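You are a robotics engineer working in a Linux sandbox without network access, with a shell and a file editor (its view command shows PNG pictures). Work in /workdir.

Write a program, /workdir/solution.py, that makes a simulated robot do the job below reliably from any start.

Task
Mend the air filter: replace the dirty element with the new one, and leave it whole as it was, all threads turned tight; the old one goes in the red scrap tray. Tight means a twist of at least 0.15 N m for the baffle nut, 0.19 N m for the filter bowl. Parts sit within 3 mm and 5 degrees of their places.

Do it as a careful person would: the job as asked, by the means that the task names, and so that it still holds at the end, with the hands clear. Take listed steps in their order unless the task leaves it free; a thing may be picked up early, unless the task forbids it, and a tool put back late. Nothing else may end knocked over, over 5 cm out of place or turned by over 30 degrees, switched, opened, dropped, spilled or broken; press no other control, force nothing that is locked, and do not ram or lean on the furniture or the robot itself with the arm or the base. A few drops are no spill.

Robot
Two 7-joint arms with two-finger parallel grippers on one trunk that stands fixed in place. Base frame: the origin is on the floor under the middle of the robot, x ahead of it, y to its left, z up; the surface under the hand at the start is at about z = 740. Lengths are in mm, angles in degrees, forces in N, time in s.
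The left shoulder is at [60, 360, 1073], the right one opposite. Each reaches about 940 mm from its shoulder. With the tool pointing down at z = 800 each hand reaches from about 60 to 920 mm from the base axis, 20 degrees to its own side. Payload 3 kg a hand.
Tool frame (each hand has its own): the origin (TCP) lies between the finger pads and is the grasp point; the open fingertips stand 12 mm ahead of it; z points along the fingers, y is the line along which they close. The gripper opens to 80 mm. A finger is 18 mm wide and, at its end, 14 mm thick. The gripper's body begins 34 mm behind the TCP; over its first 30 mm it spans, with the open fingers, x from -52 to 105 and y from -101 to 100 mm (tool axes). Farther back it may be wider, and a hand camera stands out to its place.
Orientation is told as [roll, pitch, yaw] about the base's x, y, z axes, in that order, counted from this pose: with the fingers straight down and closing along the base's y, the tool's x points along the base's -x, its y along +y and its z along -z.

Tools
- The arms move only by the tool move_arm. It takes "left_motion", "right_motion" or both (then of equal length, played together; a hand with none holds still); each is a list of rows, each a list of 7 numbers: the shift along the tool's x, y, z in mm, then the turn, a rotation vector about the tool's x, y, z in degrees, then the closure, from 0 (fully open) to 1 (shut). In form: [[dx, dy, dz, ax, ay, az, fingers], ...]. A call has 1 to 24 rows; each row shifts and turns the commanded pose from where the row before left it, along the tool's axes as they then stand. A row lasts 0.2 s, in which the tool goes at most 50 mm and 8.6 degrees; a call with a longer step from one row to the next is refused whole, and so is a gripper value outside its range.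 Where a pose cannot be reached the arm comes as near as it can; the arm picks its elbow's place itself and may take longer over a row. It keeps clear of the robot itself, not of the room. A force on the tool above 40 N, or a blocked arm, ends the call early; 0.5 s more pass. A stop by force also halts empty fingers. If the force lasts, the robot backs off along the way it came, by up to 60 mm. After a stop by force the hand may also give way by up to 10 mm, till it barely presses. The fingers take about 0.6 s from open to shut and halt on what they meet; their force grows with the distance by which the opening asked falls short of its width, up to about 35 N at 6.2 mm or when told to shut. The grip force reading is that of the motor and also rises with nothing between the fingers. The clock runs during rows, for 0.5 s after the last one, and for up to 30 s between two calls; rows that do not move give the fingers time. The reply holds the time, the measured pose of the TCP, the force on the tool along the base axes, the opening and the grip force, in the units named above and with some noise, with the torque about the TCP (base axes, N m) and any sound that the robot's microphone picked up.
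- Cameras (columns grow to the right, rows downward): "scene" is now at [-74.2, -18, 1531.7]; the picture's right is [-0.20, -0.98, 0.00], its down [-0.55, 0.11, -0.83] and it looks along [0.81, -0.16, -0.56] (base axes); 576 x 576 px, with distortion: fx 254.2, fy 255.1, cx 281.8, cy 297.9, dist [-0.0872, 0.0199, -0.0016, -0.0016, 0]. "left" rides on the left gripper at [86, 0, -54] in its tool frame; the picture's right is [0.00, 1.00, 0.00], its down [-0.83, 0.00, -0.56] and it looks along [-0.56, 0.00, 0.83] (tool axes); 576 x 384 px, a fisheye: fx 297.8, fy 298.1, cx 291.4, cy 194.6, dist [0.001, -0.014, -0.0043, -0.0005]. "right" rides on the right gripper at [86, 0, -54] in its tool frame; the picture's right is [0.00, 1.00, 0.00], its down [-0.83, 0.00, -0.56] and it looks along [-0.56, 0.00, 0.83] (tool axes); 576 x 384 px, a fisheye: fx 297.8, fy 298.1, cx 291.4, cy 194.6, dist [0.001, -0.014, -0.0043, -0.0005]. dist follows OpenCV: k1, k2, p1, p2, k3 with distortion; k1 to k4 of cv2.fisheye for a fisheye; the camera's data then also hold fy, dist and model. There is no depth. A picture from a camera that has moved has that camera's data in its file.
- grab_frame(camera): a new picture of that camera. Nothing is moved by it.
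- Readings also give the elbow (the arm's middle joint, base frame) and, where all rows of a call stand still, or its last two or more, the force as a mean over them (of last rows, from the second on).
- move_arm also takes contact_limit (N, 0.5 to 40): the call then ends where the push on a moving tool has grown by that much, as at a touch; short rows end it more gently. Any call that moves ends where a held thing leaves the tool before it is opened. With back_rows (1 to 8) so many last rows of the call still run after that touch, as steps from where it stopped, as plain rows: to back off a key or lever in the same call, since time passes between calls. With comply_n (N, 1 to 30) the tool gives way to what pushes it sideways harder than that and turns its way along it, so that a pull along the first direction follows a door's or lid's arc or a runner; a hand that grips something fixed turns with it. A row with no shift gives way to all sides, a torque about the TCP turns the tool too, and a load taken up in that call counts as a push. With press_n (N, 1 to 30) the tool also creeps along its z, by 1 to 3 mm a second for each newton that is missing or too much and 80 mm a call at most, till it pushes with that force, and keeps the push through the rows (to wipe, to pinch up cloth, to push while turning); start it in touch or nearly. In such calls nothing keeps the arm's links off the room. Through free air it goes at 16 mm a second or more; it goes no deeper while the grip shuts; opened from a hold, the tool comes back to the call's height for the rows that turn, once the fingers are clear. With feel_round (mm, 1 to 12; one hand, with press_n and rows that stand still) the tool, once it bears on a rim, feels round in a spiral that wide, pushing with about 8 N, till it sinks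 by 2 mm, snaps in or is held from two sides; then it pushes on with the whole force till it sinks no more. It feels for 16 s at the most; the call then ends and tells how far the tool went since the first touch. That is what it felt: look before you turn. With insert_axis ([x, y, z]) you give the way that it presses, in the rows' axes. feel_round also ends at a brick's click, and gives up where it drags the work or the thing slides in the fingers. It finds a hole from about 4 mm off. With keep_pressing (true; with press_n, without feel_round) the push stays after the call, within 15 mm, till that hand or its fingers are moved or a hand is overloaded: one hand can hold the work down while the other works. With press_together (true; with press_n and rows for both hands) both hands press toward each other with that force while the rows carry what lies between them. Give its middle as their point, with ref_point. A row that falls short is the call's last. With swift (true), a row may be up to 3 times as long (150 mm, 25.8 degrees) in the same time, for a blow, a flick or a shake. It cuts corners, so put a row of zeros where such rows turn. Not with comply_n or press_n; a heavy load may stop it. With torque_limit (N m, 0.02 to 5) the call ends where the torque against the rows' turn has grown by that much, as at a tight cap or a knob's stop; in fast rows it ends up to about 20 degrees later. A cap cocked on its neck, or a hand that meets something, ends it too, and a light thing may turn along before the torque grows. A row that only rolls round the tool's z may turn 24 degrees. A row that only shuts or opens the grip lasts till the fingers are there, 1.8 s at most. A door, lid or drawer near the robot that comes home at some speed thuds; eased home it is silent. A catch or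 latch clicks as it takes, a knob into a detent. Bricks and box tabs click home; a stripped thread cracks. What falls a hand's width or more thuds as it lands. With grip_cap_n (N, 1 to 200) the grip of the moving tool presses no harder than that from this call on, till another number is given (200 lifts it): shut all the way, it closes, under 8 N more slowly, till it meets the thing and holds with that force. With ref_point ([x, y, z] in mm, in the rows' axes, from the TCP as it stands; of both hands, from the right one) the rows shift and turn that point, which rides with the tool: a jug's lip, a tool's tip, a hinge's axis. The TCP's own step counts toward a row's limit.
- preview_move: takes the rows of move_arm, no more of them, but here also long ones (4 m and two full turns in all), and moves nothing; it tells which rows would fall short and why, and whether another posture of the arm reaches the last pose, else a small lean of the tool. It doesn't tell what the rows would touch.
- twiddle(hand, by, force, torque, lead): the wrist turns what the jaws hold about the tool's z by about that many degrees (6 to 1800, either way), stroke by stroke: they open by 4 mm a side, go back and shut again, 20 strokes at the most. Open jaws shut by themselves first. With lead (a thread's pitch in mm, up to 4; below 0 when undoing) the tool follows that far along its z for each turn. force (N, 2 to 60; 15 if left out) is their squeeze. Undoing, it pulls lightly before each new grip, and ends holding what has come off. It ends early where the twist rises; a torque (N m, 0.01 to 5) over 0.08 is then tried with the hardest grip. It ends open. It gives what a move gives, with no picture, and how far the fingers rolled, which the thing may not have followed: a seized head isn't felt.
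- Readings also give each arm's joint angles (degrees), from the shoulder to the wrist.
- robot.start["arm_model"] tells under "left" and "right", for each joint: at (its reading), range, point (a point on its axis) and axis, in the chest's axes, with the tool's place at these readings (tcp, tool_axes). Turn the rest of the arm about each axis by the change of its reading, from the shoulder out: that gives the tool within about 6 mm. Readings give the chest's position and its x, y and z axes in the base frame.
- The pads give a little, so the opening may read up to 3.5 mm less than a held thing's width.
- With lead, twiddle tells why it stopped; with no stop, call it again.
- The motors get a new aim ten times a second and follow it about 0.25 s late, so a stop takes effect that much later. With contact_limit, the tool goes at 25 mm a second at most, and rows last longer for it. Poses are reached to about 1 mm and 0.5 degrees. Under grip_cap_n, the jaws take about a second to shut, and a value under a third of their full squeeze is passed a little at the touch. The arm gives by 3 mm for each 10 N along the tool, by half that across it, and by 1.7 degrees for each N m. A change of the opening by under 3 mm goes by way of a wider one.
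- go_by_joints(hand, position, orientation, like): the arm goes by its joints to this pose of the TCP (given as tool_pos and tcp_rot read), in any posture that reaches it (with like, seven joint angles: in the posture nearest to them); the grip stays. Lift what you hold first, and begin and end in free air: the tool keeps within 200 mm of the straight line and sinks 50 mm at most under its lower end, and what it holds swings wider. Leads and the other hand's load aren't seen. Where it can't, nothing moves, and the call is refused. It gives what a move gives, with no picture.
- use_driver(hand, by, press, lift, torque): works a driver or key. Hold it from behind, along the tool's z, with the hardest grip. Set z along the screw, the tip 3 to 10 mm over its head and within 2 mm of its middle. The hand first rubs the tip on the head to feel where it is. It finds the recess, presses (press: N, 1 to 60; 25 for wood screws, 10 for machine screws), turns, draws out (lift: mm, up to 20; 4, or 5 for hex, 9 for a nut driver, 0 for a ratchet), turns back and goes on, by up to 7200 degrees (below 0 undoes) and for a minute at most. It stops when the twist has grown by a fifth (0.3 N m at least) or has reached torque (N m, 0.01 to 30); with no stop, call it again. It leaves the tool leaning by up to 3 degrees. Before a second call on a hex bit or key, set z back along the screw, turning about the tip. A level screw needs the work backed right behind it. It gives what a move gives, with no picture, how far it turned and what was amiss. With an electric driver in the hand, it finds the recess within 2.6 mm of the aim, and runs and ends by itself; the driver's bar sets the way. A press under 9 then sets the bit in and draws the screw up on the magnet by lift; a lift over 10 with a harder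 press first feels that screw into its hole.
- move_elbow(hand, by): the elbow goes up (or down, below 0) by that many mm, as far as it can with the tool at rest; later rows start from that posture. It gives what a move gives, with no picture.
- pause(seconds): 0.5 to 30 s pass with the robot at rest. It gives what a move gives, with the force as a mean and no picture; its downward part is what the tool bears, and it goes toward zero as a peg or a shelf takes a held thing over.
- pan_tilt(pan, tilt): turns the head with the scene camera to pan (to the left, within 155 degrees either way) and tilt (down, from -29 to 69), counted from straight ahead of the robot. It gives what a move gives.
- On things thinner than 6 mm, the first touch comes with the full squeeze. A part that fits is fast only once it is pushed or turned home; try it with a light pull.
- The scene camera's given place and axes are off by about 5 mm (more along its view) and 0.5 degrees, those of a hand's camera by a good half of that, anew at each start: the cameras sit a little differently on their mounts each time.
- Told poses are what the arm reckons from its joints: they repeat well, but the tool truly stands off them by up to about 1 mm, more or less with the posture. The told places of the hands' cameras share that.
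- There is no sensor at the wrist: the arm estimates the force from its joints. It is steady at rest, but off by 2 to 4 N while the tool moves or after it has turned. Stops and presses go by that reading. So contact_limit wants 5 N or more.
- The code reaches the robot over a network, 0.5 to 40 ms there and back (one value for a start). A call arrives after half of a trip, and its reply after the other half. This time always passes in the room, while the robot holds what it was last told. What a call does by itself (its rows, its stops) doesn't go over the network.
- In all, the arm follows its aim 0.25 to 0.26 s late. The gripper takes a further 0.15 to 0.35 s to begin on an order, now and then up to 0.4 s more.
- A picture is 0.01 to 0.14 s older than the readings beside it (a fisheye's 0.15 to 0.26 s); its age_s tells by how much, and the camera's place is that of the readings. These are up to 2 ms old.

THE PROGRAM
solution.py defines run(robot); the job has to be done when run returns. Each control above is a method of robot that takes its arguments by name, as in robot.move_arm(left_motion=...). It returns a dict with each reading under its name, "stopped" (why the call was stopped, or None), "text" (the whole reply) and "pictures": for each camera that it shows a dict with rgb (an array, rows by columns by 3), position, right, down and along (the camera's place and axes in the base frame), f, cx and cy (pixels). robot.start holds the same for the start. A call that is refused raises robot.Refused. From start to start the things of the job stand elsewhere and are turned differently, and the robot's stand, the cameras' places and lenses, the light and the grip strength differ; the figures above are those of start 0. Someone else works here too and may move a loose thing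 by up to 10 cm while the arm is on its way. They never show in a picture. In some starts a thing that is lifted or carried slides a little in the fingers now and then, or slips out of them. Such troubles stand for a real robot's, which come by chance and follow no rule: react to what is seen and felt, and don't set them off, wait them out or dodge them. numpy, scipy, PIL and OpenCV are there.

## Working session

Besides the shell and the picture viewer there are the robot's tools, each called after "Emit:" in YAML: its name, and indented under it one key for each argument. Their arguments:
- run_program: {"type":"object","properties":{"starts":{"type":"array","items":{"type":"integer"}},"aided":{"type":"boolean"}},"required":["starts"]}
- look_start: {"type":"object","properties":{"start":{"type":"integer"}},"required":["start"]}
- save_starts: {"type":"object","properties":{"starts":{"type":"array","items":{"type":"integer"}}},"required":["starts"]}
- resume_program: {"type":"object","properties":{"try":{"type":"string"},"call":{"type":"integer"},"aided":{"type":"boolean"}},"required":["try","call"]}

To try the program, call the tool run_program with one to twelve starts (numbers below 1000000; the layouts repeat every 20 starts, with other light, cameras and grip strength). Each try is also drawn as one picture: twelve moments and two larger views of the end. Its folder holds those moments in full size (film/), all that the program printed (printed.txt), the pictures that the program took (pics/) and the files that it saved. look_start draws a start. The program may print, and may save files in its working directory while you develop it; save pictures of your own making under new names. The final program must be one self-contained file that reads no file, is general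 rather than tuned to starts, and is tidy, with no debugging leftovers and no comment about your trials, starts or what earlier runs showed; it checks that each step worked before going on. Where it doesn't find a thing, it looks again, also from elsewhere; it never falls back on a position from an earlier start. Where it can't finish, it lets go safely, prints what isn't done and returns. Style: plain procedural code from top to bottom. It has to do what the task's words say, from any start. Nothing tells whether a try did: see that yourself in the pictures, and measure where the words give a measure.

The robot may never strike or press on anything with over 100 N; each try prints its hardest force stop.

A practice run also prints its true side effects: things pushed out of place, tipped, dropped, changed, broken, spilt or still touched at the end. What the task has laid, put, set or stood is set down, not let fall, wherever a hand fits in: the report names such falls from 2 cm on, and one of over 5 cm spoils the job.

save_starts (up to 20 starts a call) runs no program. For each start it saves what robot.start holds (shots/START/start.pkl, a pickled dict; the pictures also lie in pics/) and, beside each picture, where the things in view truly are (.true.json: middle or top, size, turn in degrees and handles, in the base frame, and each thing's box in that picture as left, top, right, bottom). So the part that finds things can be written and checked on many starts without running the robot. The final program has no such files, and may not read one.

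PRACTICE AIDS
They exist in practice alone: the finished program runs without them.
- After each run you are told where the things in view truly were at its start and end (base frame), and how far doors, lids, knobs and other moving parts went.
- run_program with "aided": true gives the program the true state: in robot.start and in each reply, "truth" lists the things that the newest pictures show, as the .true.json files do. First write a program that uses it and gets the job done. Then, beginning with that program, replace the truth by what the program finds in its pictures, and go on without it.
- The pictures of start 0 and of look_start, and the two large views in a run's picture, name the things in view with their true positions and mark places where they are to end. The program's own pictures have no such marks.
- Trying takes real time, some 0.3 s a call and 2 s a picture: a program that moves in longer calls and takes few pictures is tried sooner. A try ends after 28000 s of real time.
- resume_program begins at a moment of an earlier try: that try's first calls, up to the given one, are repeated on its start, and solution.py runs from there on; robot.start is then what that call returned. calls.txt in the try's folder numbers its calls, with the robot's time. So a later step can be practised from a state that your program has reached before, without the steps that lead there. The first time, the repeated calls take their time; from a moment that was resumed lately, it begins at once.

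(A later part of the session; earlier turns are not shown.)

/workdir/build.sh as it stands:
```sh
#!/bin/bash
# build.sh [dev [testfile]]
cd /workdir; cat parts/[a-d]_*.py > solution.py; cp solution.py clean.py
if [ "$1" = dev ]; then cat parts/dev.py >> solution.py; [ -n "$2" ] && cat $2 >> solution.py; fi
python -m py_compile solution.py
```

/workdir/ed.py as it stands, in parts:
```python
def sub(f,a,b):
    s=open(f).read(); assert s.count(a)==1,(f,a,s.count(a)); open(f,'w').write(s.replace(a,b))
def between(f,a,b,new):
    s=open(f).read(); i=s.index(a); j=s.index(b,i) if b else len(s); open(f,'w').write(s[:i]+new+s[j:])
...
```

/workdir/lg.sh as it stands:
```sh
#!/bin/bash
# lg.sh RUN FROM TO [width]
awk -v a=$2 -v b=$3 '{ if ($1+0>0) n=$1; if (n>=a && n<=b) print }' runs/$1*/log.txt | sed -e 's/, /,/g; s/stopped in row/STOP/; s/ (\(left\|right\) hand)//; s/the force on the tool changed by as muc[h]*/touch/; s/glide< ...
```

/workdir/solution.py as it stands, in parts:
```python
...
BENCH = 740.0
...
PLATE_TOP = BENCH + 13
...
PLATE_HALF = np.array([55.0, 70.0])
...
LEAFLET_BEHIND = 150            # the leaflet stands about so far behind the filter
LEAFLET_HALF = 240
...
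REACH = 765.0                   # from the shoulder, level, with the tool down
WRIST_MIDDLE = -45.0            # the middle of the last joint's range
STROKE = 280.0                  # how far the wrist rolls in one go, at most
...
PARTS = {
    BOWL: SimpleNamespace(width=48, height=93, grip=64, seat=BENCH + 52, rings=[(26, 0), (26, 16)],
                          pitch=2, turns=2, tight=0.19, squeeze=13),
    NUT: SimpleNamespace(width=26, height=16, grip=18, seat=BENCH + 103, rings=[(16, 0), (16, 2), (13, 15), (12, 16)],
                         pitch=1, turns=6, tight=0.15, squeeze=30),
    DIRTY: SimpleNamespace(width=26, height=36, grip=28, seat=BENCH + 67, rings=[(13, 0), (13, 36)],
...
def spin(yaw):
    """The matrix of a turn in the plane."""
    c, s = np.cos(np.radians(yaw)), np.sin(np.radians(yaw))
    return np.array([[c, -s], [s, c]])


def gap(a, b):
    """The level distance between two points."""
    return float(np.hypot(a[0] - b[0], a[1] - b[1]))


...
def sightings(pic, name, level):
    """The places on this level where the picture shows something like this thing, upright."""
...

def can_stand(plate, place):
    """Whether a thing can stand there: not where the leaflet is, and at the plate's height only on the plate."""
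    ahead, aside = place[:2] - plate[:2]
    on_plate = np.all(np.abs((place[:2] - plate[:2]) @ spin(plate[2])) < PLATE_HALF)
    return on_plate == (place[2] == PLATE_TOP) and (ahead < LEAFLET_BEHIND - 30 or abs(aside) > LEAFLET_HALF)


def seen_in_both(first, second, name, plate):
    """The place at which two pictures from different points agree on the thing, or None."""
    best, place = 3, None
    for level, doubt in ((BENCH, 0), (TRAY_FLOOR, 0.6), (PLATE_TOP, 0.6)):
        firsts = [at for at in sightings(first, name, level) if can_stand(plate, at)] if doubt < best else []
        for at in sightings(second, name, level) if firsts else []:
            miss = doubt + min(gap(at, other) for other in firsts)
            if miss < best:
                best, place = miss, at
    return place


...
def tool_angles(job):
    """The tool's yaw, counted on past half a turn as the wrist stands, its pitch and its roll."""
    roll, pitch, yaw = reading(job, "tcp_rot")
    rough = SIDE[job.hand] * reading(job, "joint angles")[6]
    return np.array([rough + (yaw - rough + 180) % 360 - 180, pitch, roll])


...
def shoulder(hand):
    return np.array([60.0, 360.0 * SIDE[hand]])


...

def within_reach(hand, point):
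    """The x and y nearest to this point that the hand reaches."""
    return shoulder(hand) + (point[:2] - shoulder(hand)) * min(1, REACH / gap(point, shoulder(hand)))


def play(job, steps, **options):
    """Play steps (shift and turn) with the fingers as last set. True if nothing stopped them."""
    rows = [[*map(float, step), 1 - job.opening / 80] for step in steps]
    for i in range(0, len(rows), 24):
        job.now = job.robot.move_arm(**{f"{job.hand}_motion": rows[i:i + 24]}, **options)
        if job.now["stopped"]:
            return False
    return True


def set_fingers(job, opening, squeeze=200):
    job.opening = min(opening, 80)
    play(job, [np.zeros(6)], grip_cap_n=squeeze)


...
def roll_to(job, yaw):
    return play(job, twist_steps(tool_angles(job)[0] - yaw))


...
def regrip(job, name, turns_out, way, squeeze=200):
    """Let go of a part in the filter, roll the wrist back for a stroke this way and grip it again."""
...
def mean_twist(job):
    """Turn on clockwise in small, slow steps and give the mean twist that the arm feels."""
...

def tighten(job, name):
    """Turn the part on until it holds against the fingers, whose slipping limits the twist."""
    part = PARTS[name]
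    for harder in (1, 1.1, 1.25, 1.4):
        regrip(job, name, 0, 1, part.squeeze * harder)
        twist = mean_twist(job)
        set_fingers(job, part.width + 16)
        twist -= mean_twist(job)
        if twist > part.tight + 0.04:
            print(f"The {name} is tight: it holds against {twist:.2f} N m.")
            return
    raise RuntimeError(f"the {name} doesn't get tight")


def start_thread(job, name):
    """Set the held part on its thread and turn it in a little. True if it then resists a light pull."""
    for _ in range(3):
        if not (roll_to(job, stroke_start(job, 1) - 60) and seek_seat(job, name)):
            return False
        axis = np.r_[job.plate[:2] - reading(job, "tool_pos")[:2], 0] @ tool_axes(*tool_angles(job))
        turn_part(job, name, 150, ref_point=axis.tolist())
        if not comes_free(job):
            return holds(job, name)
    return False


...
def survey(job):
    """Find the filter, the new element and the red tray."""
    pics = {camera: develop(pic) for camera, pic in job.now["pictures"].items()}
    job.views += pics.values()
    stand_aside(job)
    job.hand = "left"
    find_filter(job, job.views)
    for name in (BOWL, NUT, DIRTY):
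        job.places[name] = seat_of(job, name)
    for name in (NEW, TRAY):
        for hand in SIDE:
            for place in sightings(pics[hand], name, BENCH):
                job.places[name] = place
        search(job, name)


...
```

View /workdir/pics/walls.png

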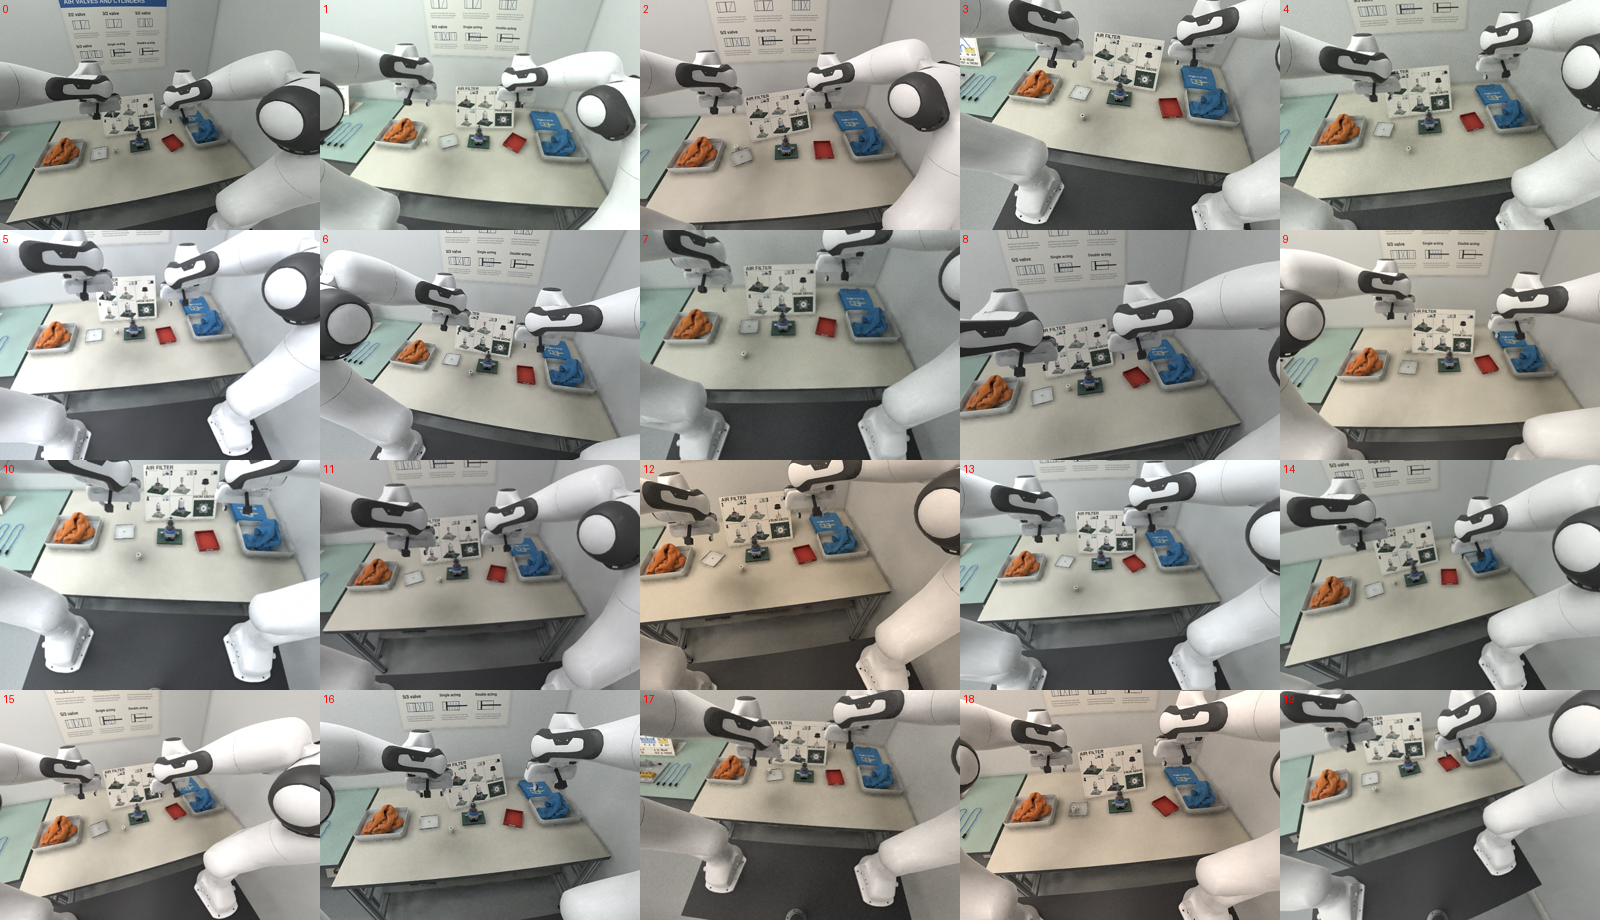

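```bash
cd /workdir && cat ed.py && python3 - <<'E'
from ed import *
sub(H,'WRIST_MIDDLE =','SIDEWAYS = 500.0                # a hand goes no farther to either side, clear of the walls\nWRIST_MIDDLE =')
between(M,'def within_reach','def play','''def within_reach(hand, point):
    """The x and y nearest to this point that the hand reaches safely."""
    xy = np.array([point[0], np.clip(point[1], -SIDEWAYS, SIDEWAYS)])
    return shoulder(hand) + (xy - shoulder(hand)) * min(1, REACH / gap(xy, shoulder(hand)))


''')
between(V,'def can_stand','def seen_in_both','''def can_stand(plate, place):
    """Whether a thing can stand there: near the filter, off the leaflet, and at the plate's height only on it."""
    ahead, aside = place[:2] - plate[:2]
    on_plate = np.all(np.abs((place[:2] - plate[:2]) @ spin(plate[2])) < PLATE_HALF)
    on_leaflet = ahead > LEAFLET_BEHIND - 30 and abs(aside) < LEAFLET_HALF
    return abs(aside) < SIDEWAYS and on_plate == (place[2] == PLATE_TOP) and not on_leaflet


''')
sub(J,'''            for place in sightings(pics[hand], name, BENCH):
                job.places[name] = place''','''            for place in sightings(pics[hand], name, BENCH):
                if can_stand(job.plate, place):
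                    job.places[name] = place''')
between(J,'def tighten','def start_thread','''def tighten(job, name):
    """Turn the part on until it holds against the fingers, whose slipping limits the twist.

    The arm's reading drifts as the wrist rolls, so the same stroke with open fingers gives its zero.
    """
    part = PARTS[name]
    for harder, margin in ((1, 0.06), (1.15, 0.04), (1.3, 0.02), (1.5, 0), (1.5, 0)):
        regrip(job, name, 0, 1, part.squeeze * harder)
        yaw = tool_angles(job)[0]
        twist = mean_twist(job)
        set_fingers(job, part.width + 16)
        roll_to(job, yaw)
        twist -= mean_twist(job)
        if twist > part.tight + margin:
            print(f"The {name} is tight: it holds against {twist:.2f} N m.")
            return
    raise RuntimeError(f"the {name} doesn't get tight")


''')
E
./build.sh dev; grep -n "def within_reach" -A8 solution.py; grep -n "def can_stand" -A10 solution.py
```

```text
def sub(f,a,b):
    s=open(f).read(); assert s.count(a)==1,(f,a,s.count(a)); open(f,'w').write(s.replace(a,b))
def between(f,a,b,new):
    s=open(f).read(); i=s.index(a); j=s.index(b,i) if b else len(s); open(f,'w').write(s[:i]+new+s[j:])
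H,V,M,J='parts/a_head.py','parts/b_vision.py','parts/c_motion.py','parts/d_job.py'
318:def within_reach(hand, point):
319-    """The x and y nearest to this point that the hand reaches safely."""
320-    xy = np.array([point[0], np.clip(point[1], -SIDEWAYS, SIDEWAYS)])
321-    return shoulder(hand) + (xy - shoulder(hand)) * min(1, REACH / gap(xy, shoulder(hand)))
322-
323-
324-def play(job, steps, **options):
325-    """Play steps (shift and turn) with the fingers as last set. True if nothing stopped them."""
326-    rows = [[*map(float, step), 1 - job.opening / 80] for step in steps]
255:def can_stand(plate, place):
256-    """Whether a thing can stand there: near the filter, off the leaflet, and at the plate's height only on it."""
257-    ahead, aside = place[:2] - plate[:2]
258-    on_plate = np.all(np.abs((place[:2] - plate[:2]) @ spin(plate[2])) < PLATE_HALF)
259-    on_leaflet = ahead > LEAFLET_BEHIND - 30 and abs(aside) < LEAFLET_HALF
260-    return abs(aside) < SIDEWAYS and on_plate == (place[2] == PLATE_TOP) and not on_leaflet
261-
262-
263-def seen_in_both(first, second, name, plate):
264-    """The place at which two pictures from different points agree on the thing, or None."""
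265-    best, place = 3, None
```

```bash
cd /workdir && python3 - <<'E'
from ed import *
sub(H,'SIDEWAYS = 500.0','SIDEWAYS = 520.0')
sub(V,'return abs(aside) < SIDEWAYS and','return abs(place[1]) < SIDEWAYS and')
sub(V,'"""Whether a thing can stand there: near the filter, off the leaflet, and at the plate\'s height only on it."""','"""Whether a thing can stand there: not far aside or on the leaflet, and at the plate\'s height only on it."""')
E
./build.sh dev
```

```text
(no output)
```

Emit:
run_program:
  starts: [26,28,32,38,39]
  aided: true

```text
start 26: the program ran to its end; ended at 521 s after 377 calls; force stops 0; side effects: none; picture: runs/020_start26/film.png
truly, at the start (base frame, mm): new element middle [517.0, 157.0, 758.0], turned 9.0 degrees; baffle nut middle [603.0, 60.0, 851.0], turned -90.0 degrees; filter bowl middle [603.0, 60.0, 839.0], turned -90.0 degrees; dirty element middle [603.0, 60.0, 825.0], turned -90.0 degrees; red scrap tray top [570.0, -193.0, 745.0], turned -89.0 degrees; white spares tray middle [622.0, 321.0, 747.0], turned -90.0 degrees; filter head middle [603.0, 60.0, 795.0], turned -90.0 degrees; red scrap tray middle [570.0, -193.0, 752.0], turned -89.0 degrees; leaflet middle [818.0, 118.0, 873.0], turned -93.0 degrees; blue t-shirt middle [602.0, -469.0, 780.0], its own corners (two of the hem, then the upper outer ends) [[646.0, -528.0, 745.0], [598.0, -492.0, 745.0], [609.0, -370.0, 745.0], [685.0, -508.0, 745.0]], the middle of its top edge [595.0, -444.0, 801.0], 17% lying open; shirt basket middle [600.0, -465.0, 765.0], turned -90.0 degrees
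truly, at the end (base frame, mm): new element middle [638.0, 80.0, 825.0], turned 0.0 degrees; baffle nut middle [638.0, 80.0, 851.0], turned -167.0 degrees; filter bowl middle [638.0, 80.0, 839.0], turned -116.0 degrees; dirty element middle [569.0, -193.0, 763.0], turned -89.0 degrees; red scrap tray top [570.0, -193.0, 745.0], turned -89.0 degrees; blue t-shirt middle [602.0, -469.0, 780.0], its own corners (two of the hem, then the upper outer ends) [[646.0, -528.0, 745.0], [598.0, -492.0, 745.0], [609.0, -370.0, 745.0], [685.0, -508.0, 745.0]], the middle of its top edge [595.0, -444.0, 801.0], 17% lying open; shirt basket middle [600.0, -465.0, 765.0], turned -90.0 degrees; orange t-shirt middle [602.0, 591.0, 780.0], its own corners (two of the hem, then the upper outer ends) [[646.0, 532.0, 745.0], [598.0, 568.0, 745.0], [609.0, 690.0, 745.0], [685.0, 552.0, 745.0]], the middle of its top edge [595.0, 616.0, 801.0], 17% lying open; shirt basket middle [600.0, 595.0, 765.0], turned -90.0 degrees; white spares tray middle [622.0, 321.0, 747.0], turned -90.0 degrees; red scrap tray middle [570.0, -193.0, 752.0], turned -89.0 degrees
The baffle nut is tight: it holds against 0.21 N m.
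The filter bowl is tight: it holds against 0.42 N m.
The air filter is mended.

start 28: the program ran to its end; ended at 471 s after 320 calls; force stops 0; side effects: none; picture: runs/020_start28/film.png
truly, at the start (base frame, mm): new element middle [699.0, 128.0, 758.0], turned 136.0 degrees; baffle nut middle [703.0, 10.0, 851.0], turned -90.0 degrees; filter bowl middle [703.0, 10.0, 839.0], turned -90.0 degrees; dirty element middle [703.0, 10.0, 825.0], turned -90.0 degrees; red scrap tray top [722.0, -262.0, 745.0], turned -72.0 degrees; white spares tray middle [678.0, 273.0, 747.0], turned -79.0 degrees; filter head middle [703.0, 10.0, 795.0], turned -90.0 degrees; red scrap tray middle [722.0, -262.0, 752.0], turned -72.0 degrees; leaflet middle [933.0, 69.0, 873.0], turned -82.0 degrees
truly, at the end (base frame, mm): new element middle [705.0, 11.0, 825.0], turned -160.0 degrees; baffle nut middle [704.0, 12.0, 851.0], turned 48.0 degrees; filter bowl middle [704.0, 12.0, 839.0], turned 95.0 degrees; dirty element middle [722.0, -262.0, 763.0], turned -90.0 degrees; red scrap tray top [722.0, -262.0, 745.0], turned -72.0 degrees; blue t-shirt middle [702.0, -519.0, 780.0], its own corners (two of the hem, then the upper outer ends) [[746.0, -578.0, 745.0], [698.0, -542.0, 745.0], [709.0, -420.0, 745.0], [785.0, -558.0, 745.0]], the middle of its top edge [695.0, -494.0, 801.0], 17% lying open; orange t-shirt middle [702.0, 541.0, 780.0], its own corners (two of the hem, then the upper outer ends) [[746.0, 482.0, 745.0], [698.0, 518.0, 745.0], [709.0, 640.0, 745.0], [785.0, 502.0, 745.0]], the middle of its top edge [695.0, 566.0, 801.0], 17% lying open; shirt basket middle [700.0, -515.0, 765.0], turned -90.0 degrees; shirt basket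 middle [700.0, 545.0, 765.0], turned -90.0 degrees; white spares tray middle [678.0, 273.0, 747.0], turned -79.0 degrees; red scrap tray middle [722.0, -262.0, 752.0], turned -72.0 degrees
The baffle nut is tight: it holds against 0.25 N m.
The filter bowl is tight: it holds against 0.32 N m.
The air filter is mended.

start 32: the program ran to its end; ended at 588 s after 396 calls; force stops 0; side effects: none; picture: runs/020_start32/film.png
truly, at the start (base frame, mm): new element middle [637.0, 194.0, 758.0], turned 109.0 degrees; baffle nut middle [753.0, 110.0, 851.0], turned -90.0 degrees; filter bowl middle [753.0, 110.0, 839.0], turned -90.0 degrees; dirty element middle [753.0, 110.0, 825.0], turned -90.0 degrees; red scrap tray top [708.0, -172.0, 745.0], turned -80.0 degrees; red scrap tray middle [708.0, -172.0, 752.0], turned -80.0 degrees; blue t-shirt middle [752.0, -418.0, 780.0], its own corners (two of the hem, then the upper outer ends) [[797.0, -478.0, 745.0], [748.0, -442.0, 745.0], [759.0, -320.0, 745.0], [835.0, -457.0, 745.0]], the middle of its top edge [745.0, -394.0, 801.0], 17% lying open; filter head middle [753.0, 110.0, 795.0], turned -90.0 degrees; shirt basket middle [750.0, -415.0, 765.0], turned -90.0 degrees; white spares tray middle [763.0, 381.0, 747.0], turned -121.0 degrees
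truly, at the end (base frame, mm): new element middle [753.0, 110.0, 825.0], turned 105.0 degrees; baffle nut middle [752.0, 110.0, 851.0], turned -144.0 degrees; filter bowl middle [752.0, 110.0, 839.0], turned -96.0 degrees; dirty element middle [709.0, -173.0, 763.0], turned -90.0 degrees; red scrap tray top [708.0, -172.0, 745.0], turned -80.0 degrees; blue t-shirt middle [752.0, -418.0, 780.0], its own corners (two of the hem, then the upper outer ends) [[797.0, -478.0, 745.0], [748.0, -442.0, 745.0], [759.0, -320.0, 745.0], [835.0, -457.0, 745.0]], the middle of its top edge [745.0, -394.0, 801.0], 17% lying open; shirt basket middle [750.0, -415.0, 765.0], turned -90.0 degrees; white spares tray middle [763.0, 381.0, 747.0], turned -121.0 degrees; orange t-shirt middle [751.0, 642.0, 780.0], its own corners (two of the hem, then the upper outer ends) [[796.0, 582.0, 745.0], [748.0, 618.0, 745.0], [758.0, 740.0, 745.0], [835.0, 603.0, 745.0]], the middle of its top edge [745.0, 666.0, 801.0], 17% lying open
The baffle nut is tight: it holds against 0.20 N m.
The filter bowl is tight: it holds against 0.26 N m.
The air filter is mended.

start 38: the program ran to its end; ended at 494 s after 346 calls; force stops 0; side effects: none; picture: runs/020_start38/film.png
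truly, at the start (base frame, mm): new element middle [634.0, 190.0, 763.0], turned -112.0 degrees; baffle nut middle [653.0, -90.0, 851.0], turned -90.0 degrees; filter bowl middle [653.0, -90.0, 839.0], turned -90.0 degrees; dirty element middle [653.0, -90.0, 825.0], turned -90.0 degrees; red scrap tray top [618.0, -371.0, 745.0], turned -64.0 degrees; white spares tray middle [654.0, 167.0, 747.0], turned -93.0 degrees; filter head middle [653.0, -90.0, 795.0], turned -90.0 degrees; red scrap tray middle [618.0, -371.0, 752.0], turned -64.0 degrees; leaflet middle [867.0, -68.0, 873.0], turned -82.0 degrees
truly, at the end (base frame, mm): new element middle [649.0, -90.0, 825.0], turned -120.0 degrees; baffle nut middle [649.0, -90.0, 851.0], turned 36.0 degrees; filter bowl middle [649.0, -90.0, 839.0], turned 82.0 degrees; dirty element middle [617.0, -371.0, 763.0], turned -90.0 degrees; red scrap tray top [618.0, -371.0, 745.0], turned -64.0 degrees; orange t-shirt middle [652.0, 441.0, 780.0], its own corners (two of the hem, then the upper outer ends) [[696.0, 382.0, 745.0], [648.0, 418.0, 745.0], [659.0, 540.0, 745.0], [735.0, 402.0, 745.0]], the middle of its top edge [645.0, 466.0, 801.0], 17% lying open; red scrap tray middle [618.0, -371.0, 752.0], turned -64.0 degrees; shirt basket middle [650.0, 445.0, 765.0], turned -90.0 degrees; blue t-shirt middle [652.0, -619.0, 780.0], its own corners (two of the hem, then the upper outer ends) [[696.0, -678.0, 745.0], [648.0, -642.0, 745.0], [659.0, -520.0, 745.0], [735.0, -658.0, 745.0]], the middle of its top edge [645.0, -594.0, 801.0], 17% lying open; shirt basket middle [650.0, -615.0, 765.0], turned -90.0 degrees
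The baffle nut is tight: it holds against 0.26 N m.
The filter bowl is tight: it holds against 0.32 N m.
The air filter is mended.

start 39: the program ran to its end; ended at 235 s after 171 calls; force stops 0; side effects: none; picture: runs/020_start39/film.png
truly, at the start (base frame, mm): new element middle [587.0, 154.0, 758.0], turned 152.0 degrees; baffle nut middle [703.0, -90.0, 851.0], turned -90.0 degrees; filter bowl middle [703.0, -90.0, 839.0], turned -90.0 degrees; dirty element middle [703.0, -90.0, 825.0], turned -90.0 degrees; red scrap tray top [672.0, -368.0, 745.0], turned -79.0 degrees; white spares tray middle [707.0, 182.0, 747.0], turned -93.0 degrees; red scrap tray middle [672.0, -368.0, 752.0], turned -79.0 degrees; orange t-shirt middle [702.0, 441.0, 780.0], its own corners (two of the hem, then the upper outer ends) [[746.0, 382.0, 745.0], [698.0, 418.0, 745.0], [709.0, 540.0, 745.0], [785.0, 402.0, 745.0]], the middle of its top edge [695.0, 466.0, 801.0], 17% lying open; shirt basket middle [700.0, 445.0, 765.0], turned -90.0 degrees; filter head middle [703.0, -90.0, 795.0], turned -90.0 degrees; blue t-shirt middle [702.0, -619.0, 780.0], its own corners (two of the hem, then the upper outer ends) [[746.0, -678.0, 745.0], [698.0, -642.0, 745.0], [709.0, -520.0, 745.0], [785.0, -658.0, 745.0]], the middle of its top edge [695.0, -594.0, 801.0], 17% lying open; shirt basket middle [700.0, -615.0, 765.0], turned -90.0 degrees; leaflet middle [922.0, -39.0, 873.0], turned -101.0 degrees
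truly, at the end (base frame, mm): new element middle [587.0, 154.0, 758.0], turned 152.0 degrees; baffle nut middle [543.0, 10.0, 748.0], turned 77.0 degrees; filter bowl middle [564.0, -150.0, 786.0], turned 102.0 degrees; dirty element middle [679.0, -213.0, 753.0], turned 15.0 degrees; red scrap tray top [672.0, -368.0, 745.0], turned -79.0 degrees; orange t-shirt middle [702.0, 441.0, 780.0], its own corners (two of the hem, then the upper outer ends) [[746.0, 382.0, 745.0], [698.0, 418.0, 745.0], [709.0, 540.0, 745.0], [785.0, 402.0, 745.0]], the middle of its top edge [695.0, 466.0, 801.0], 17% lying open; red scrap tray middle [672.0, -368.0, 752.0], turned -79.0 degrees; shirt basket middle [700.0, 445.0, 765.0], turned -90.0 degrees; blue t-shirt middle [702.0, -619.0, 780.0], its own corners (two of the hem, then the upper outer ends) [[746.0, -678.0, 745.0], [698.0, -642.0, 745.0], [709.0, -520.0, 745.0], [785.0, -658.0, 745.0]], the middle of its top edge [695.0, -594.0, 801.0], 17% lying open; shirt basket middle [700.0, -615.0, 765.0], turned -90.0 degrees
The dirty element isn't where it should be; looking for it.
Stopped: the dirty element is nowhere to be seen. Not done: put the dirty element in the red tray; fit the new element; screw the baffle nut tight; screw the filter bowl tight.
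```

```bash
cd /workdir; python ev.py 020; cat > tw.sh <<'E'
#!/bin/bash
for d in runs/$1*; do echo -n "$d: "; grep mean_twist $d/log.txt | sed -E "s/.*Tz ([-0-9.]+) w ([0-9.]+).*/\1 \2/" | python3 -c "
import sys,numpy as np
v=np.array(sys.stdin.read().split(),float).reshape(-1,2,11,2)
print([('nut' if r[0,0,1]<35 else 'bowl', round(r[0,1:,0].mean()-r[1,1:,0].mean(),2)) for r in v])
" | sed 's/np.float64//g'; done
E
chmod +x tw.sh; ./tw.sh 020
```

```text
== runs/020_start26
1:head [603, 60, -90] glide<travel<stand | 4:+++search | 36:HAND l | 296:head [605, 61, -96] turn_part<screw_on | 305:head [607, 63, -99] mean_twist<tighten | 306:MOVED filhe [608,63,795][611,62,795] | 307:head [611, 62, -104] mean_twist<tighten | 307:MOVED filhe [611,62,795][614,60,796] | 308:head [614, 60, -107] mean_twist<tighten | 309:MOVED filhe [616,59,796][618,56,796] | 310:head [618, 56, -112] mean_twist<tighten | 310:MOVED filhe [618,56,796][620,53,796] | 311:head [620, 53, -114] mean_twist<tighten | 312:MOVED filbo [620,53,839][628,66,839] | 312:MOVED filhe [620,53,795][628,66,795] | 313:head [628, 66, -107] roll_to<tighten<sc | 322:MOVED filbo [629,65,839][633,62,839] | 322:MOVED filhe [629,65,796][633,62,796] | 323:head [633, 62, -110] mean_twist<tighten | 323:MOVED filbo [633,62,839][636,57,839] | 323:MOVED filhe [633,62,796][636,57,795] | 324:head [636, 57, -113] mean_twist<tighten | 325:MOVED filbo [636,57,839][642,68,839] | 325:MOVED filhe [636,57,795][642,68,796] | 326:head [642, 68, -111] roll_to<regrip<tig | 326:MOVED filbo [642,68,839][646,74,839] | 326:MOVED filhe [642,68,796][646,74,796] | 327:head [646, 74, -109] glide<regrip<tight | 327:MOVED filhe [646,74,796][639,79,795] | 328:head [639, 79, -116] set_fingers<regrip | 359:head [638, 80, -119] mean_twist<tighten
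== runs/020_start28
1:head [703, 10, -90] glide<travel<stand | 4:+++search | 37:HAND r | 156:HAND l | 163:feel new [-0.9, -0.9, -31.8] | 289:head [703, 11, -94] turn_part<screw_on
== runs/020_start32
2:head [753, 110, -90] glide<travel<look_ | 4:+++search | 38:HAND l | 153:HAND r | 176:HAND l | 182:feel new [-1.8, 0.4, -0.3] | 184:feel new [1.7, -0.4, 0.0] | 186:feel new [-1.7, 0.1, 0.0] | 188:feel new [1.0, -0.2, 0.0] | 211:feel new [-1.0, 1.6, -32.0] | 365:head [753, 110, -93] turn_part<screw_on
== runs/020_start38
1:head [653, -90, -90] glide<travel<stand | 4:+++search | 37:HAND r | 156:HAND l | 286:MOVED filhe [653,-90,795][650,-91,795] | 287:head [650, -91, -95] turn_part<screw_on | 326:head [649, -90, -98] mean_twist<tighten
== runs/020_start39
1:head [703, -90, -90] glide<travel<stand | 4:+++search | 37:HAND r | 120:SLIP travel<put_in_tr dir 679,-213,753,15,90 | 128:+++++++++++++search
runs/020_start26: [('nut', (0.18)), ('nut', (0.21)), ('bowl', (0.18)), ('bowl', (0.42))]
runs/020_start28: [('nut', (0.25)), ('bowl', (0.32))]
runs/020_start32: [('nut', (0.18)), ('nut', (0.2)), ('bowl', (0.26))]
runs/020_start38: [('nut', (0.26)), ('bowl', (0.22)), ('bowl', (0.32))]
runs/020_start39: []
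```

```bash
cd /workdir && ./lg.sh 020_start26 276 330 200 | grep -v ' pic ' | grep -v MOVED | sed 's/<tighten<screw_on//'
```

```text
277 393.5 l roll_to<start_thread<screw_on [602.7,60.0,938.9] [0.1,-0.1,8.8] F [0.3,-0.3,-0.5] Tz -0.22 w 47.3 j7 34.3 ('fil',603,60,922,-87,0) (603,60,-91) 
278 397.0 l feel_down<seek_seat [602.9,59.9,867.5] [0.1,-0.1,8.9] F [-1.0,0.4,-0.4] Tz 0.23 w 47.3 j7 33.3 ('fil',603,60,850,-87,0) (603,60,-91) 
279 398.4 l feel_down<seek_seat [602.7,59.7,860.2] [-0.1,0.0,9.3] F [-0.3,0.7,-0.6] Tz -0.05 w 47.3 j7 33.2 ('fil',603,60,843,-87,0) (603,60,-91) ['STOP 4: touch']
280 400.7 l turn_part<start_thread<screw_on [603.3,59.8,859.1] [-0.1,-0.2,-140.9] F [-2.7,-0.5,1.4] Tz 0.03 w 47.3 j7 -102.7 ('fil',603,60,842,123,0) (603,60,-91) 
281 401.9 l comes_free<start_thread<screw_on [603.2,59.8,859.0] [-0.1,-0.2,-140.6] F [-0.6,0.5,-2.5] Tz -0.06 w 47.3 j7 -102.5 ('fil',603,60,842,123,0) (603,60,-91) ['STOP 3: touch']
282 403.0 l fing<regrip<screw_on [603.3,59.8,859.2] [-0.1,-0.2,-140.6] F [0.1,-0.3,-2.3] Tz -0.03 w 64.4 j7 -102.5 ('fil',603,60,842,123,0) (603,60,-91) 
283 405.3 l roll_to<regrip<screw_on [603.7,60.2,858.8] [0.0,0.4,57.2] F [0.4,2.4,-0.2] Tz -0.27 w 64.4 j7 77.0 ('fil',603,60,842,123,0) (603,60,-91) 
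284 406.0 l regrip<screw_on [603.5,58.6,859.7] [0.2,-0.2,56.8] F [-0.7,3.1,-1.3] Tz -0.42 w 64.4 j7 77.4 ('fil',603,60,842,123,0) (603,60,-91) 
285 407.7 l fing<regrip<screw_on [602.7,59.3,859.9] [0.2,-0.2,56.7] F [1.1,2.4,-0.1] Tz -0.43 w 47.6 j7 77.4 ('fil',603,60,842,123,0) (603,60,-91) 
286 410.6 l turn_part<screw_on<pif [603.4,59.6,858.8] [0.1,0.1,-169.9] F [-0.5,2.8,-0.9] Tz -0.23 w 47.6 j7 -128.7 ('fil',603,60,841,-103,0) (603,60,-91) 
287 411.8 l fing<regrip<screw_on [603.5,58.7,858.5] [0.1,0.1,-169.9] F [0.1,0.3,-1.9] Tz -0.17 w 63.6 j7 -128.6 ('fil',603,60,841,-103,0) (603,60,-91) 
288 414.3 l roll_to<regrip<screw_on [603.1,59.4,858.2] [0.1,-0.2,54.3] F [-0.3,2.4,-0.5] Tz -0.36 w 63.6 j7 75.3 ('fil',603,60,841,-103,0) (603,60,-91) 
289 415.0 l regrip<screw_on [603.3,59.1,858.5] [-0.1,0.0,53.7] F [-0.9,1.2,0.1] Tz -0.43 w 63.6 j7 74.5 ('fil',603,60,841,-103,0) (603,60,-91) 
290 416.7 l fing<regrip<screw_on [602.9,59.7,858.5] [-0.1,0.1,53.8] F [0.2,2.8,-0.9] Tz -0.39 w 47.6 j7 74.4 ('fil',603,60,841,-103,0) (603,60,-91) 
291 419.6 l turn_part<screw_on<pif [603.0,59.7,857.3] [-0.1,0.0,-172.9] F [0.8,2.8,0.2] Tz -0.19 w 47.3 j7 -130.8 ('fil',603,60,839,30,0) (603,60,-91) 
292 420.8 l fing<regrip<screw_on [603.0,59.6,857.3] [0.0,0.0,-172.9] F [2.0,0.4,-0.8] Tz -0.2 w 64.4 j7 -130.8 ('fil',603,60,839,30,0) (603,60,-91) 
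293 423.3 l roll_to<regrip<screw_on [603.5,58.9,857.5] [-0.1,0.0,53.4] F [0.5,2.1,-1.1] Tz -0.41 w 64.4 j7 74.3 ('fil',603,60,839,30,0) (603,60,-91) 
294 424.0 l regrip<screw_on [603.3,59.2,857.0] [0.0,0.0,52.8] F [0.5,3.3,-0.7] Tz -0.31 w 64.4 j7 73.8 ('fil',603,60,839,30,0) (603,60,-91) 
295 425.7 l fing<regrip<screw_on [603.2,59.6,857.1] [0.0,0.0,52.7] F [-0.4,1.5,-2.8] Tz -0.42 w 47.6 j7 73.7 ('fil',603,60,839,30,0) (603,60,-91) 
296 428.6 l turn_part<screw_on<pif [602.3,60.8,854.7] [-0.2,0.1,-173.7] F [-2.1,2.1,-0.8] Tz -0.01 w 47.6 j7 -131.1 ('fil',605,61,839,-93,0) (605,61,-96) 
297 429.6 l fing<regrip<tighten [603.4,59.6,855.5] [-0.2,0.1,-174.3] F [-0.7,0.5,-2.7] Tz -0.18 w 64.4 j7 -131.6 ('fil',605,61,839,-93,0) (605,61,-96) 
298 432.1 l roll_to<regrip<tighten [603.4,59.9,855.3] [-0.3,0.1,53.0] F [1.5,2.3,-1.0] Tz -0.48 w 64.4 j7 73.8 ('fil',605,61,839,-93,0) (605,61,-96) 
299 432.8 l regrip<tighten [603.3,59.9,856.2] [0.5,-0.1,52.6] F [1.3,3.1,-1.2] Tz -0.43 w 64.4 j7 73.9 ('fil',605,61,839,-93,0) (605,61,-96) 
300 434.5 l fing<regrip<tighten [603.5,59.8,856.2] [0.4,-0.1,52.6] F [0.7,2.4,0.0] Tz -0.37 w 47.6 j7 73.9 ('fil',605,61,839,-93,0) (605,61,-96) 
301 435.4 l mean_twist [603.2,59.9,856.2] [0.1,-0.3,44.5] F [0.5,2.8,0.0] Tz 0.15 w 47.6 j7 66.8 ('fil',604,61,839,-93,0) (604,61,-97) 
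302 436.3 l mean_twist [601.3,59.0,856.2] [0.2,-0.2,35.0] F [-4.6,3.4,-0.6] Tz -0.18 w 47.6 j7 58.2 ('fil',604,61,839,-93,0) (604,61,-97) 
303 437.2 l mean_twist [602.5,60.2,856.2] [0.1,-0.1,26.3] F [-1.6,3.8,-0.8] Tz -0.07 w 47.9 j7 50.2 ('fil',604,61,839,-93,0) (604,61,-97) 
304 438.2 l mean_twist [601.5,60.3,856.0] [0.1,0.2,17.2] F [-8.0,7.7,2.5] Tz 0.06 w 47.6 j7 41.8 ('fil',605,62,839,-94,0) (605,62,-97) 
305 439.1 l mean_twist [601.8,61.4,855.7] [0.1,0.2,8.0] F [-5.4,7.6,0.3] Tz 0.03 w 47.6 j7 33.4 ('fil',607,63,839,-96,0) (607,63,-99) 
306 440.0 l mean_twist [602.1,62.7,855.6] [0.1,0.3,-0.7] F [-2.8,9.2,0.5] Tz 0.13 w 47.6 j7 25.5 ('fil',608,63,839,-97,0) (608,63,-101) 
307 440.9 l mean_twist [602.9,63.2,855.7] [0.2,0.4,-9.7] F [-3.8,8.8,-0.9] Tz 0.06 w 47.6 j7 17.3 ('fil',611,62,839,-101,0) (611,62,-104) 
308 441.8 l mean_twist [603.7,63.5,855.6] [0.4,0.6,-18.6] F [0.1,10.9,-1.3] Tz 0.03 w 47.3 j7 9.4 ('fil',614,60,839,-104,0) (614,60,-107) 
309 443.5 l mean_twist [603.7,64.5,855.8] [0.3,0.3,-27.7] F [0.6,12.9,-0.5] Tz -0.02 w 46.5 j7 1.1 ('fil',616,59,839,-106,0) (616,59,-109) 
310 445.0 l mean_twist [604.7,65.1,856.0] [0.4,0.3,-36.9] F [0.5,13.0,0.9] Tz 0.02 w 45.1 j7 -7.2 ('fil',618,56,839,-109,0) (618,56,-112) 
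311 446.4 l mean_twist [605.8,65.3,856.5] [0.2,0.2,-46.0] F [6.0,10.8,-2.0] Tz 0.01 w 42.8 j7 -15.7 ('fil',619,52,839,-111,1) (620,53,-114) 
312 448.4 l fing [606.2,66.7,855.9] [0.0,0.2,-46.0] F [-0.1,0.3,-2.5] Tz -0.18 w 63.8 j7 -16.0 ('fil',620,53,839,-111,0) (620,53,-114) 
313 449.9 l roll_to [603.5,55.5,856.0] [0.3,-0.2,52.2] F [2.8,-5.9,-2.4] Tz -0.72 w 65.2 j7 74.8 ('fil',628,66,839,-102,0) (628,66,-107) 
314 450.9 l mean_twist [602.9,59.1,856.6] [0.0,-0.1,43.4] F [2.2,-1.4,-0.7] Tz -0.36 w 64.4 j7 66.3 ('fil',628,66,839,-102,0) (628,66,-107) 
315 451.8 l mean_twist [602.6,59.3,856.8] [0.2,0.1,34.1] F [0.5,1.5,-0.9] Tz -0.27 w 63.8 j7 58.0 ('fil',628,66,839,-102,0) (628,66,-107) 
316 452.7 l mean_twist [603.2,59.9,856.2] [0.3,0.1,25.1] F [-0.5,1.8,-1.3] Tz -0.33 w 63.8 j7 49.8 ('fil',628,66,839,-102,0) (628,66,-107) 
317 453.6 l mean_twist [602.9,59.0,856.2] [0.3,0.1,16.2] F [1.4,1.9,-0.3] Tz -0.35 w 63.8 j7 41.9 ('fil',628,66,839,-102,0) (628,66,-107) 
318 454.5 l mean_twist [602.8,59.4,856.2] [0.4,0.0,7.0] F [-0.4,1.9,-1.6] Tz -0.29 w 63.8 j7 33.7 ('fil',628,66,839,-102,0) (628,66,-107) 
319 455.4 l mean_twist [602.9,59.5,856.2] [0.4,0.0,-1.8] F [-0.2,1.2,-1.0] Tz -0.25 w 63.8 j7 25.8 ('fil',628,66,839,-102,0) (628,66,-107) 
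320 456.4 l mean_twist [602.7,58.9,856.1] [0.4,0.0,-11.0] F [0.1,1.4,-1.1] Tz -0.41 w 63.8 j7 17.5 ('fil',628,66,839,-102,0) (628,66,-107) 
321 457.3 l mean_twist [602.5,61.3,856.1] [0.1,0.3,-19.8] F [-2.3,4.3,-0.7] Tz -0.13 w 64.1 j7 9.0 ('fil',628,66,839,-102,0) (628,66,-107) 
322 458.3 l mean_twist [601.5,63.6,856.2] [0.3,0.5,-28.2] F [-6.8,10.3,2.5] Tz 0.04 w 64.7 j7 1.5 ('fil',629,65,839,-102,1) (629,65,-107) 
323 459.2 l mean_twist [602.6,64.5,855.6] [0.1,0.7,-37.1] F [-1.8,10.2,-1.5] Tz 0.13 w 65.0 j7 -6.8 ('fil',633,62,839,-105,0) (633,62,-110) 
324 460.1 l mean_twist [603.8,64.4,856.1] [0.2,0.7,-46.1] F [-0.2,10.5,-1.4] Tz 0.17 w 65.0 j7 -14.8 ('fil',636,57,839,-108,0) (636,57,-113) 
325 460.8 l fing<regrip<tighten [603.9,64.4,856.1] [0.2,0.7,-46.1] F [-0.9,10.6,-0.1] Tz 0.12 w 65.0 j7 -14.7 ('fil',636,57,839,-108,0) (636,57,-113) 
326 462.4 l roll_to<regrip<tighten [599.9,53.6,856.3] [0.3,-0.1,62.5] F [-3.8,-8.8,0.3] Tz -0.7 w 63.8 j7 84.0 ('fil',642,68,839,-106,0) (642,68,-111) 
327 463.1 l regrip<tighten [604.0,59.4,856.6] [-0.3,0.2,62.2] F [-2.2,-6.8,-1.3] Tz -0.69 w 64.4 j7 82.7 ('fil',646,74,839,-104,0) (646,74,-109) 
328 467.0 l fing<regrip<tighten [605.1,59.4,857.6] [-0.3,-0.3,62.7] F [0.9,-10.0,1.4] Tz -0.71 w 0.0 j7 83.7 ('fil',639,79,839,-112,0) (639,79,-116) 
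329 468.9 l fing<let_go<regrip [605.0,59.6,857.5] [-0.3,-0.4,62.9] F [0.5,1.5,-1.3] Tz -0.54 w 73.6 j7 84.0 ('fil',639,79,839,-112,0) (639,79,-116) 
330 470.2 l let_go<regrip [606.1,65.9,914.2] [0.0,0.3,62.9] F [0.5,3.0,-1.8] Tz -0.45 w 73.6 j7 84.4 ('fil',639,79,839,-112,0) (639,79,-116) 
```

```bash
cd /workdir && ./lg.sh 020_start32 160 213 230 | sed 's/the left tool went since the first touch//'
```

```text
160 236.5 r feel_down<set_down [707.9,-172.8,782.0] [-0.2,0.1,0.1] F [0.4,0.2,0.2] Tz 0.07 w 25.5 j7 16.8 ('dir',709,-173,773,-90,0) (753,110,-90) 
161 238.4 r feel_down<set_down [707.9,-173.1,772.4] [-0.3,0.2,0.1] F [1.5,-0.7,0.2] Tz 0.11 w 25.5 j7 16.8 ('dir',709,-173,763,-90,0) (753,110,-90) ['STOP 6: touch']
162 239.5 r fing<let_go<set_down [707.9,-173.2,772.3] [0.2,0.1,0.1] F [1.3,0.0,-0.1] Tz -0.15 w 51.7 j7 16.4 ('dir',709,-173,763,-90,0) (753,110,-90) 
163 241.3 r let_go<set_down [706.9,-172.4,914.7] [-0.2,-0.2,0.1] F [0.3,-1.3,0.5] Tz -0.1 w 51.7 j7 16.8 ('dir',709,-173,763,-90,0) (753,110,-90) 
165 pic look<put_in_tray [753.7 110.1  -0.1] [ 707.7 -172.9  745. ]
166 244.8 r travel<stand_aside [450.3,-449.6,1028.8] [0.0,-0.3,0.1] F [-0.2,-1.5,-0.1] Tz 0.06 w 51.7 j7 -8.8 ('new',637,194,758,109,0)  
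167 247.9 l travel<gob [636.4,196.4,915.8] [0.3,0.0,-0.1] F [-0.5,-1.3,-1.8] Tz -0.11 w 55.5 j7 13.6 ('new',637,194,758,109,0) (753,110,-90) 
169 pic look<gob [753.7 110.1  -0.1] [635.7 195.4 740. ]
170 251.3 l gob [635.7,194.2,820.6] [-0.2,0.1,-0.1] F [0.0,-0.4,-2.0] Tz -0.09 w 55.5 j7 12.0 ('new',637,194,758,109,0) (753,110,-90) 
172 pic look<gob [753.7 110.1  -0.1] [635.7 195.4 740. ]
173 253.8 l gob [637.0,194.1,811.3] [-0.2,0.1,-0.1] F [-1.2,-0.3,-0.6] Tz -0.12 w 55.5 j7 11.9 ('new',637,194,758,109,0) (753,110,-90) 
174 255.5 l feel_down<gob [636.9,194.7,782.8] [0.3,-0.4,-0.1] F [0.9,0.2,-0.3] Tz 0.06 w 55.5 j7 12.2 ('new',637,194,758,109,0) (753,110,-90) 
175 257.0 l feel_down<gob [637.5,195.1,767.7] [-0.2,0.2,-0.1] F [-0.4,0.7,0.2] Tz -0.09 w 55.5 j7 11.4 ('new',637,194,758,109,0) (753,110,-90) 
176 258.7 l fing<gob [637.5,195.1,767.8] [-0.2,0.2,-0.1] F [0.0,0.2,0.1] Tz -0.09 w 25.5 j7 11.5 ('new',637,195,758,109,0) (753,110,-90) 
177 261.2 l lift [637.1,194.8,902.4] [-0.2,0.2,-0.1] F [0.2,-0.7,-1.5] Tz -0.2 w 24.3 j7 13.3 ('new',637,195,878,109,1) (753,110,-90) 
178 262.8 l travel<hover [754.0,110.0,903.5] [0.3,-0.3,0.0] F [-1.1,-0.2,0.2] Tz 0.01 w 24.3 j7 17.3 ('new',754,110,879,110,1) (753,110,-90) 
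180 pic look<hover<pif [753.7 110.1  -0.1] [636.9 194.5 740. ]
181 265.7 l feel_down<seek_seat [753.5,110.6,881.5] [0.3,-0.3,0.0] F [2.5,-0.9,0.1] Tz 0.01 w 24.3 j7 17.2 ('new',753,111,857,109,2) (753,110,-90) ['STOP 7: touch']
182 271.6 l seek_seat<pif [751.8,110.9,849.9] [0.0,-1.1,0.1] F [3.6,-1.2,0.6] Tz -0.02 w 24.3 j7 17.3 ('new',752,111,825,109,0) (753,110,-90) [': [-1.8,0.4,-0.3]','STOP 2: it sank and bears 
183 272.8 l feel_down<seek_seat [751.9,110.8,849.8] [0.0,-1.0,0.1] F [1.3,-0.6,0.8] Tz -0.07 w 24.3 j7 17.3 ('new',752,110,825,109,0) (753,110,-90) ['STOP 3: touch']
184 277.4 l seek_seat<pif [753.9,110.4,849.7] [0.1,-0.2,0.0] F [-2.4,1.3,2.7] Tz 0.01 w 24.3 j7 17.2 ('new',754,110,825,109,0) (753,110,-90) [': [1.7,-0.4,0.0]','STOP 2: it sank and bears ag
185 278.5 l feel_down<seek_seat [753.8,110.3,849.7] [0.1,-0.2,0.0] F [-0.3,-1.7,-1.0] Tz -0.02 w 24.3 j7 17.2 ('new',754,110,825,109,0) (753,110,-90) ['STOP 3: touch']
186 284.8 l seek_seat<pif [752.0,110.2,849.8] [0.1,-1.1,0.2] F [0.6,0.4,-2.2] Tz -0.08 w 24.3 j7 17.6 ('new',752,110,825,109,0) (753,110,-90) [': [-1.7,0.1,0.0]','STOP 2: it sank and bears a
187 286.0 l feel_down<seek_seat [752.2,110.0,849.7] [0.1,-0.9,0.1] F [0.3,-0.2,0.7] Tz 0.02 w 24.3 j7 17.5 ('new',752,110,825,109,0) (753,110,-90) ['STOP 3: touch']
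188 291.0 l seek_seat<pif [753.4,109.9,849.8] [0.4,-0.5,0.3] F [-1.8,0.4,2.0] Tz 0.03 w 24.3 j7 17.9 ('new',753,110,825,110,0) (753,110,-90) [': [1.0,-0.2,0.0]','STOP 2: it sank and bears ag
189 292.0 l feel_down<seek_seat [753.5,110.0,849.8] [0.3,-0.6,0.3] F [-0.3,-0.2,-0.5] Tz 0.07 w 24.3 j7 17.9 ('new',754,110,825,110,0) (753,110,-90) ['STOP 2: touch']
190 293.3 l lift [754.0,109.9,902.7] [-0.1,0.1,0.3] F [0.0,-0.6,-0.4] Tz -0.07 w 24.3 j7 17.7 ('new',754,110,878,109,2) (753,110,-90) 
191 295.4 l travel<set_down [494.0,-69.9,903.3] [0.4,0.2,0.0] F [1.6,-0.5,-0.1] Tz -0.08 w 24.3 j7 44.7 ('new',493,-70,879,109,2) (753,110,-90) 
192 296.6 l set_down<put_on_bench [492.4,-70.4,813.0] [-0.2,-0.1,0.1] F [0.5,-1.8,0.8] Tz 0.1 w 24.3 j7 44.6 ('new',492,-71,788,109,1) (753,110,-90) 
193 298.9 l feel_down<set_down [494.0,-69.9,782.8] [-0.1,0.0,0.1] F [0.2,0.3,0.0] Tz -0.07 w 24.3 j7 44.5 ('new',494,-70,758,109,1) (753,110,-90) ['STOP 8: touch']
194 300.2 l fing<let_go<set_down [493.9,-69.5,782.8] [-0.1,0.0,0.1] F [-0.2,-0.2,-1.8] Tz -0.14 w 52.4 j7 44.5 ('new',494,-70,758,109,0) (753,110,-90) 
195 301.9 l let_go<set_down [493.6,-68.9,914.7] [-0.1,-0.1,0.1] F [-1.7,0.8,-0.6] Tz -0.06 w 52.4 j7 44.7 ('new',494,-70,758,109,0) (753,110,-90) 
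196 303.2 l travel<gob [493.4,-70.0,914.8] [-0.1,-0.1,0.1] F [-1.1,1.4,-0.7] Tz -0.18 w 56.6 j7 44.8 ('new',494,-70,758,109,0) (753,110,-90) 
198 pic look<gob [753.3 110.4  -0. ] [493.3 -69.6 740. ]
199 305.6 l gob [492.9,-69.1,821.2] [0.0,0.1,0.1] F [0.3,1.6,0.7] Tz -0.05 w 56.6 j7 44.9 ('new',494,-70,758,109,0) (753,110,-90) 
201 pic look<gob [753.3 110.4  -0. ] [493.3 -69.6 740. ]
202 307.9 l gob [493.7,-69.6,811.5] [0.0,0.1,0.1] F [-0.3,2.0,1.2] Tz -0.13 w 56.6 j7 44.9 ('new',494,-70,758,109,0) (753,110,-90) 
203 309.7 l feel_down<gob [492.8,-69.6,782.2] [0.0,0.1,0.1] F [-0.1,-0.5,-1.5] Tz 0.08 w 56.6 j7 45.0 ('new',494,-70,758,109,0) (753,110,-90) 
204 311.2 l feel_down<gob [492.9,-69.5,768.4] [0.0,0.1,0.1] F [-0.1,-0.6,0.4] Tz 0.02 w 56.6 j7 45.0 ('new',494,-70,758,109,0) (753,110,-90) 
205 312.8 l fing<gob [493.1,-69.5,768.5] [-0.1,-0.2,0.1] F [-0.8,-2.0,-0.5] Tz -0.05 w 25.5 j7 45.2 ('new',493,-70,758,110,0) (753,110,-90) 
206 315.1 l lift [492.4,-70.1,902.4] [0.4,0.1,0.2] F [0.8,-0.4,-2.2] Tz -0.07 w 25.5 j7 45.4 ('new',493,-70,892,110,1) (753,110,-90) 
207 317.6 l travel<hover [755.0,108.9,903.2] [-0.2,-0.3,-0.1] F [-0.5,0.3,-1.9] Tz -0.1 w 25.5 j7 18.3 ('new',756,108,893,110,0) (753,110,-90) 
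209 pic look<hover<pif [753.3 110.4  -0. ] [493.  -69.5 740. ]
210 321.2 l feel_down<seek_seat [754.3,109.6,867.6] [-0.1,-0.1,-0.1] F [-1.3,-0.6,1.7] Tz 0.01 w 25.5 j7 18.2 ('new',755,109,857,110,0) (753,110,-90) ['STOP 10: touch']
211 327.4 l seek_seat<pif [753.2,111.0,835.5] [-0.1,-0.4,0.0] F [-1.9,-1.0,2.1] Tz 0.03 w 25.5 j7 18.2 ('new',754,111,825,110,0) (753,110,-90) [': [-1.0,1.6,-32.0]','STOP 2: it sank and bear
212 328.5 l feel_down<seek_seat [753.2,110.9,835.5] [-0.1,-0.4,0.0] F [0.3,0.3,0.9] Tz -0.03 w 25.5 j7 18.2 ('new',754,111,825,110,0) (753,110,-90) ['STOP 3: touch']
213 329.7 l fing<let_go<pif [753.1,110.9,835.5] [-0.1,-0.4,0.0] F [0.3,0.4,0.6] Tz 0.06 w 52.4 j7 18.2 ('new',754,111,825,110,0) (753,110,-90) 
```

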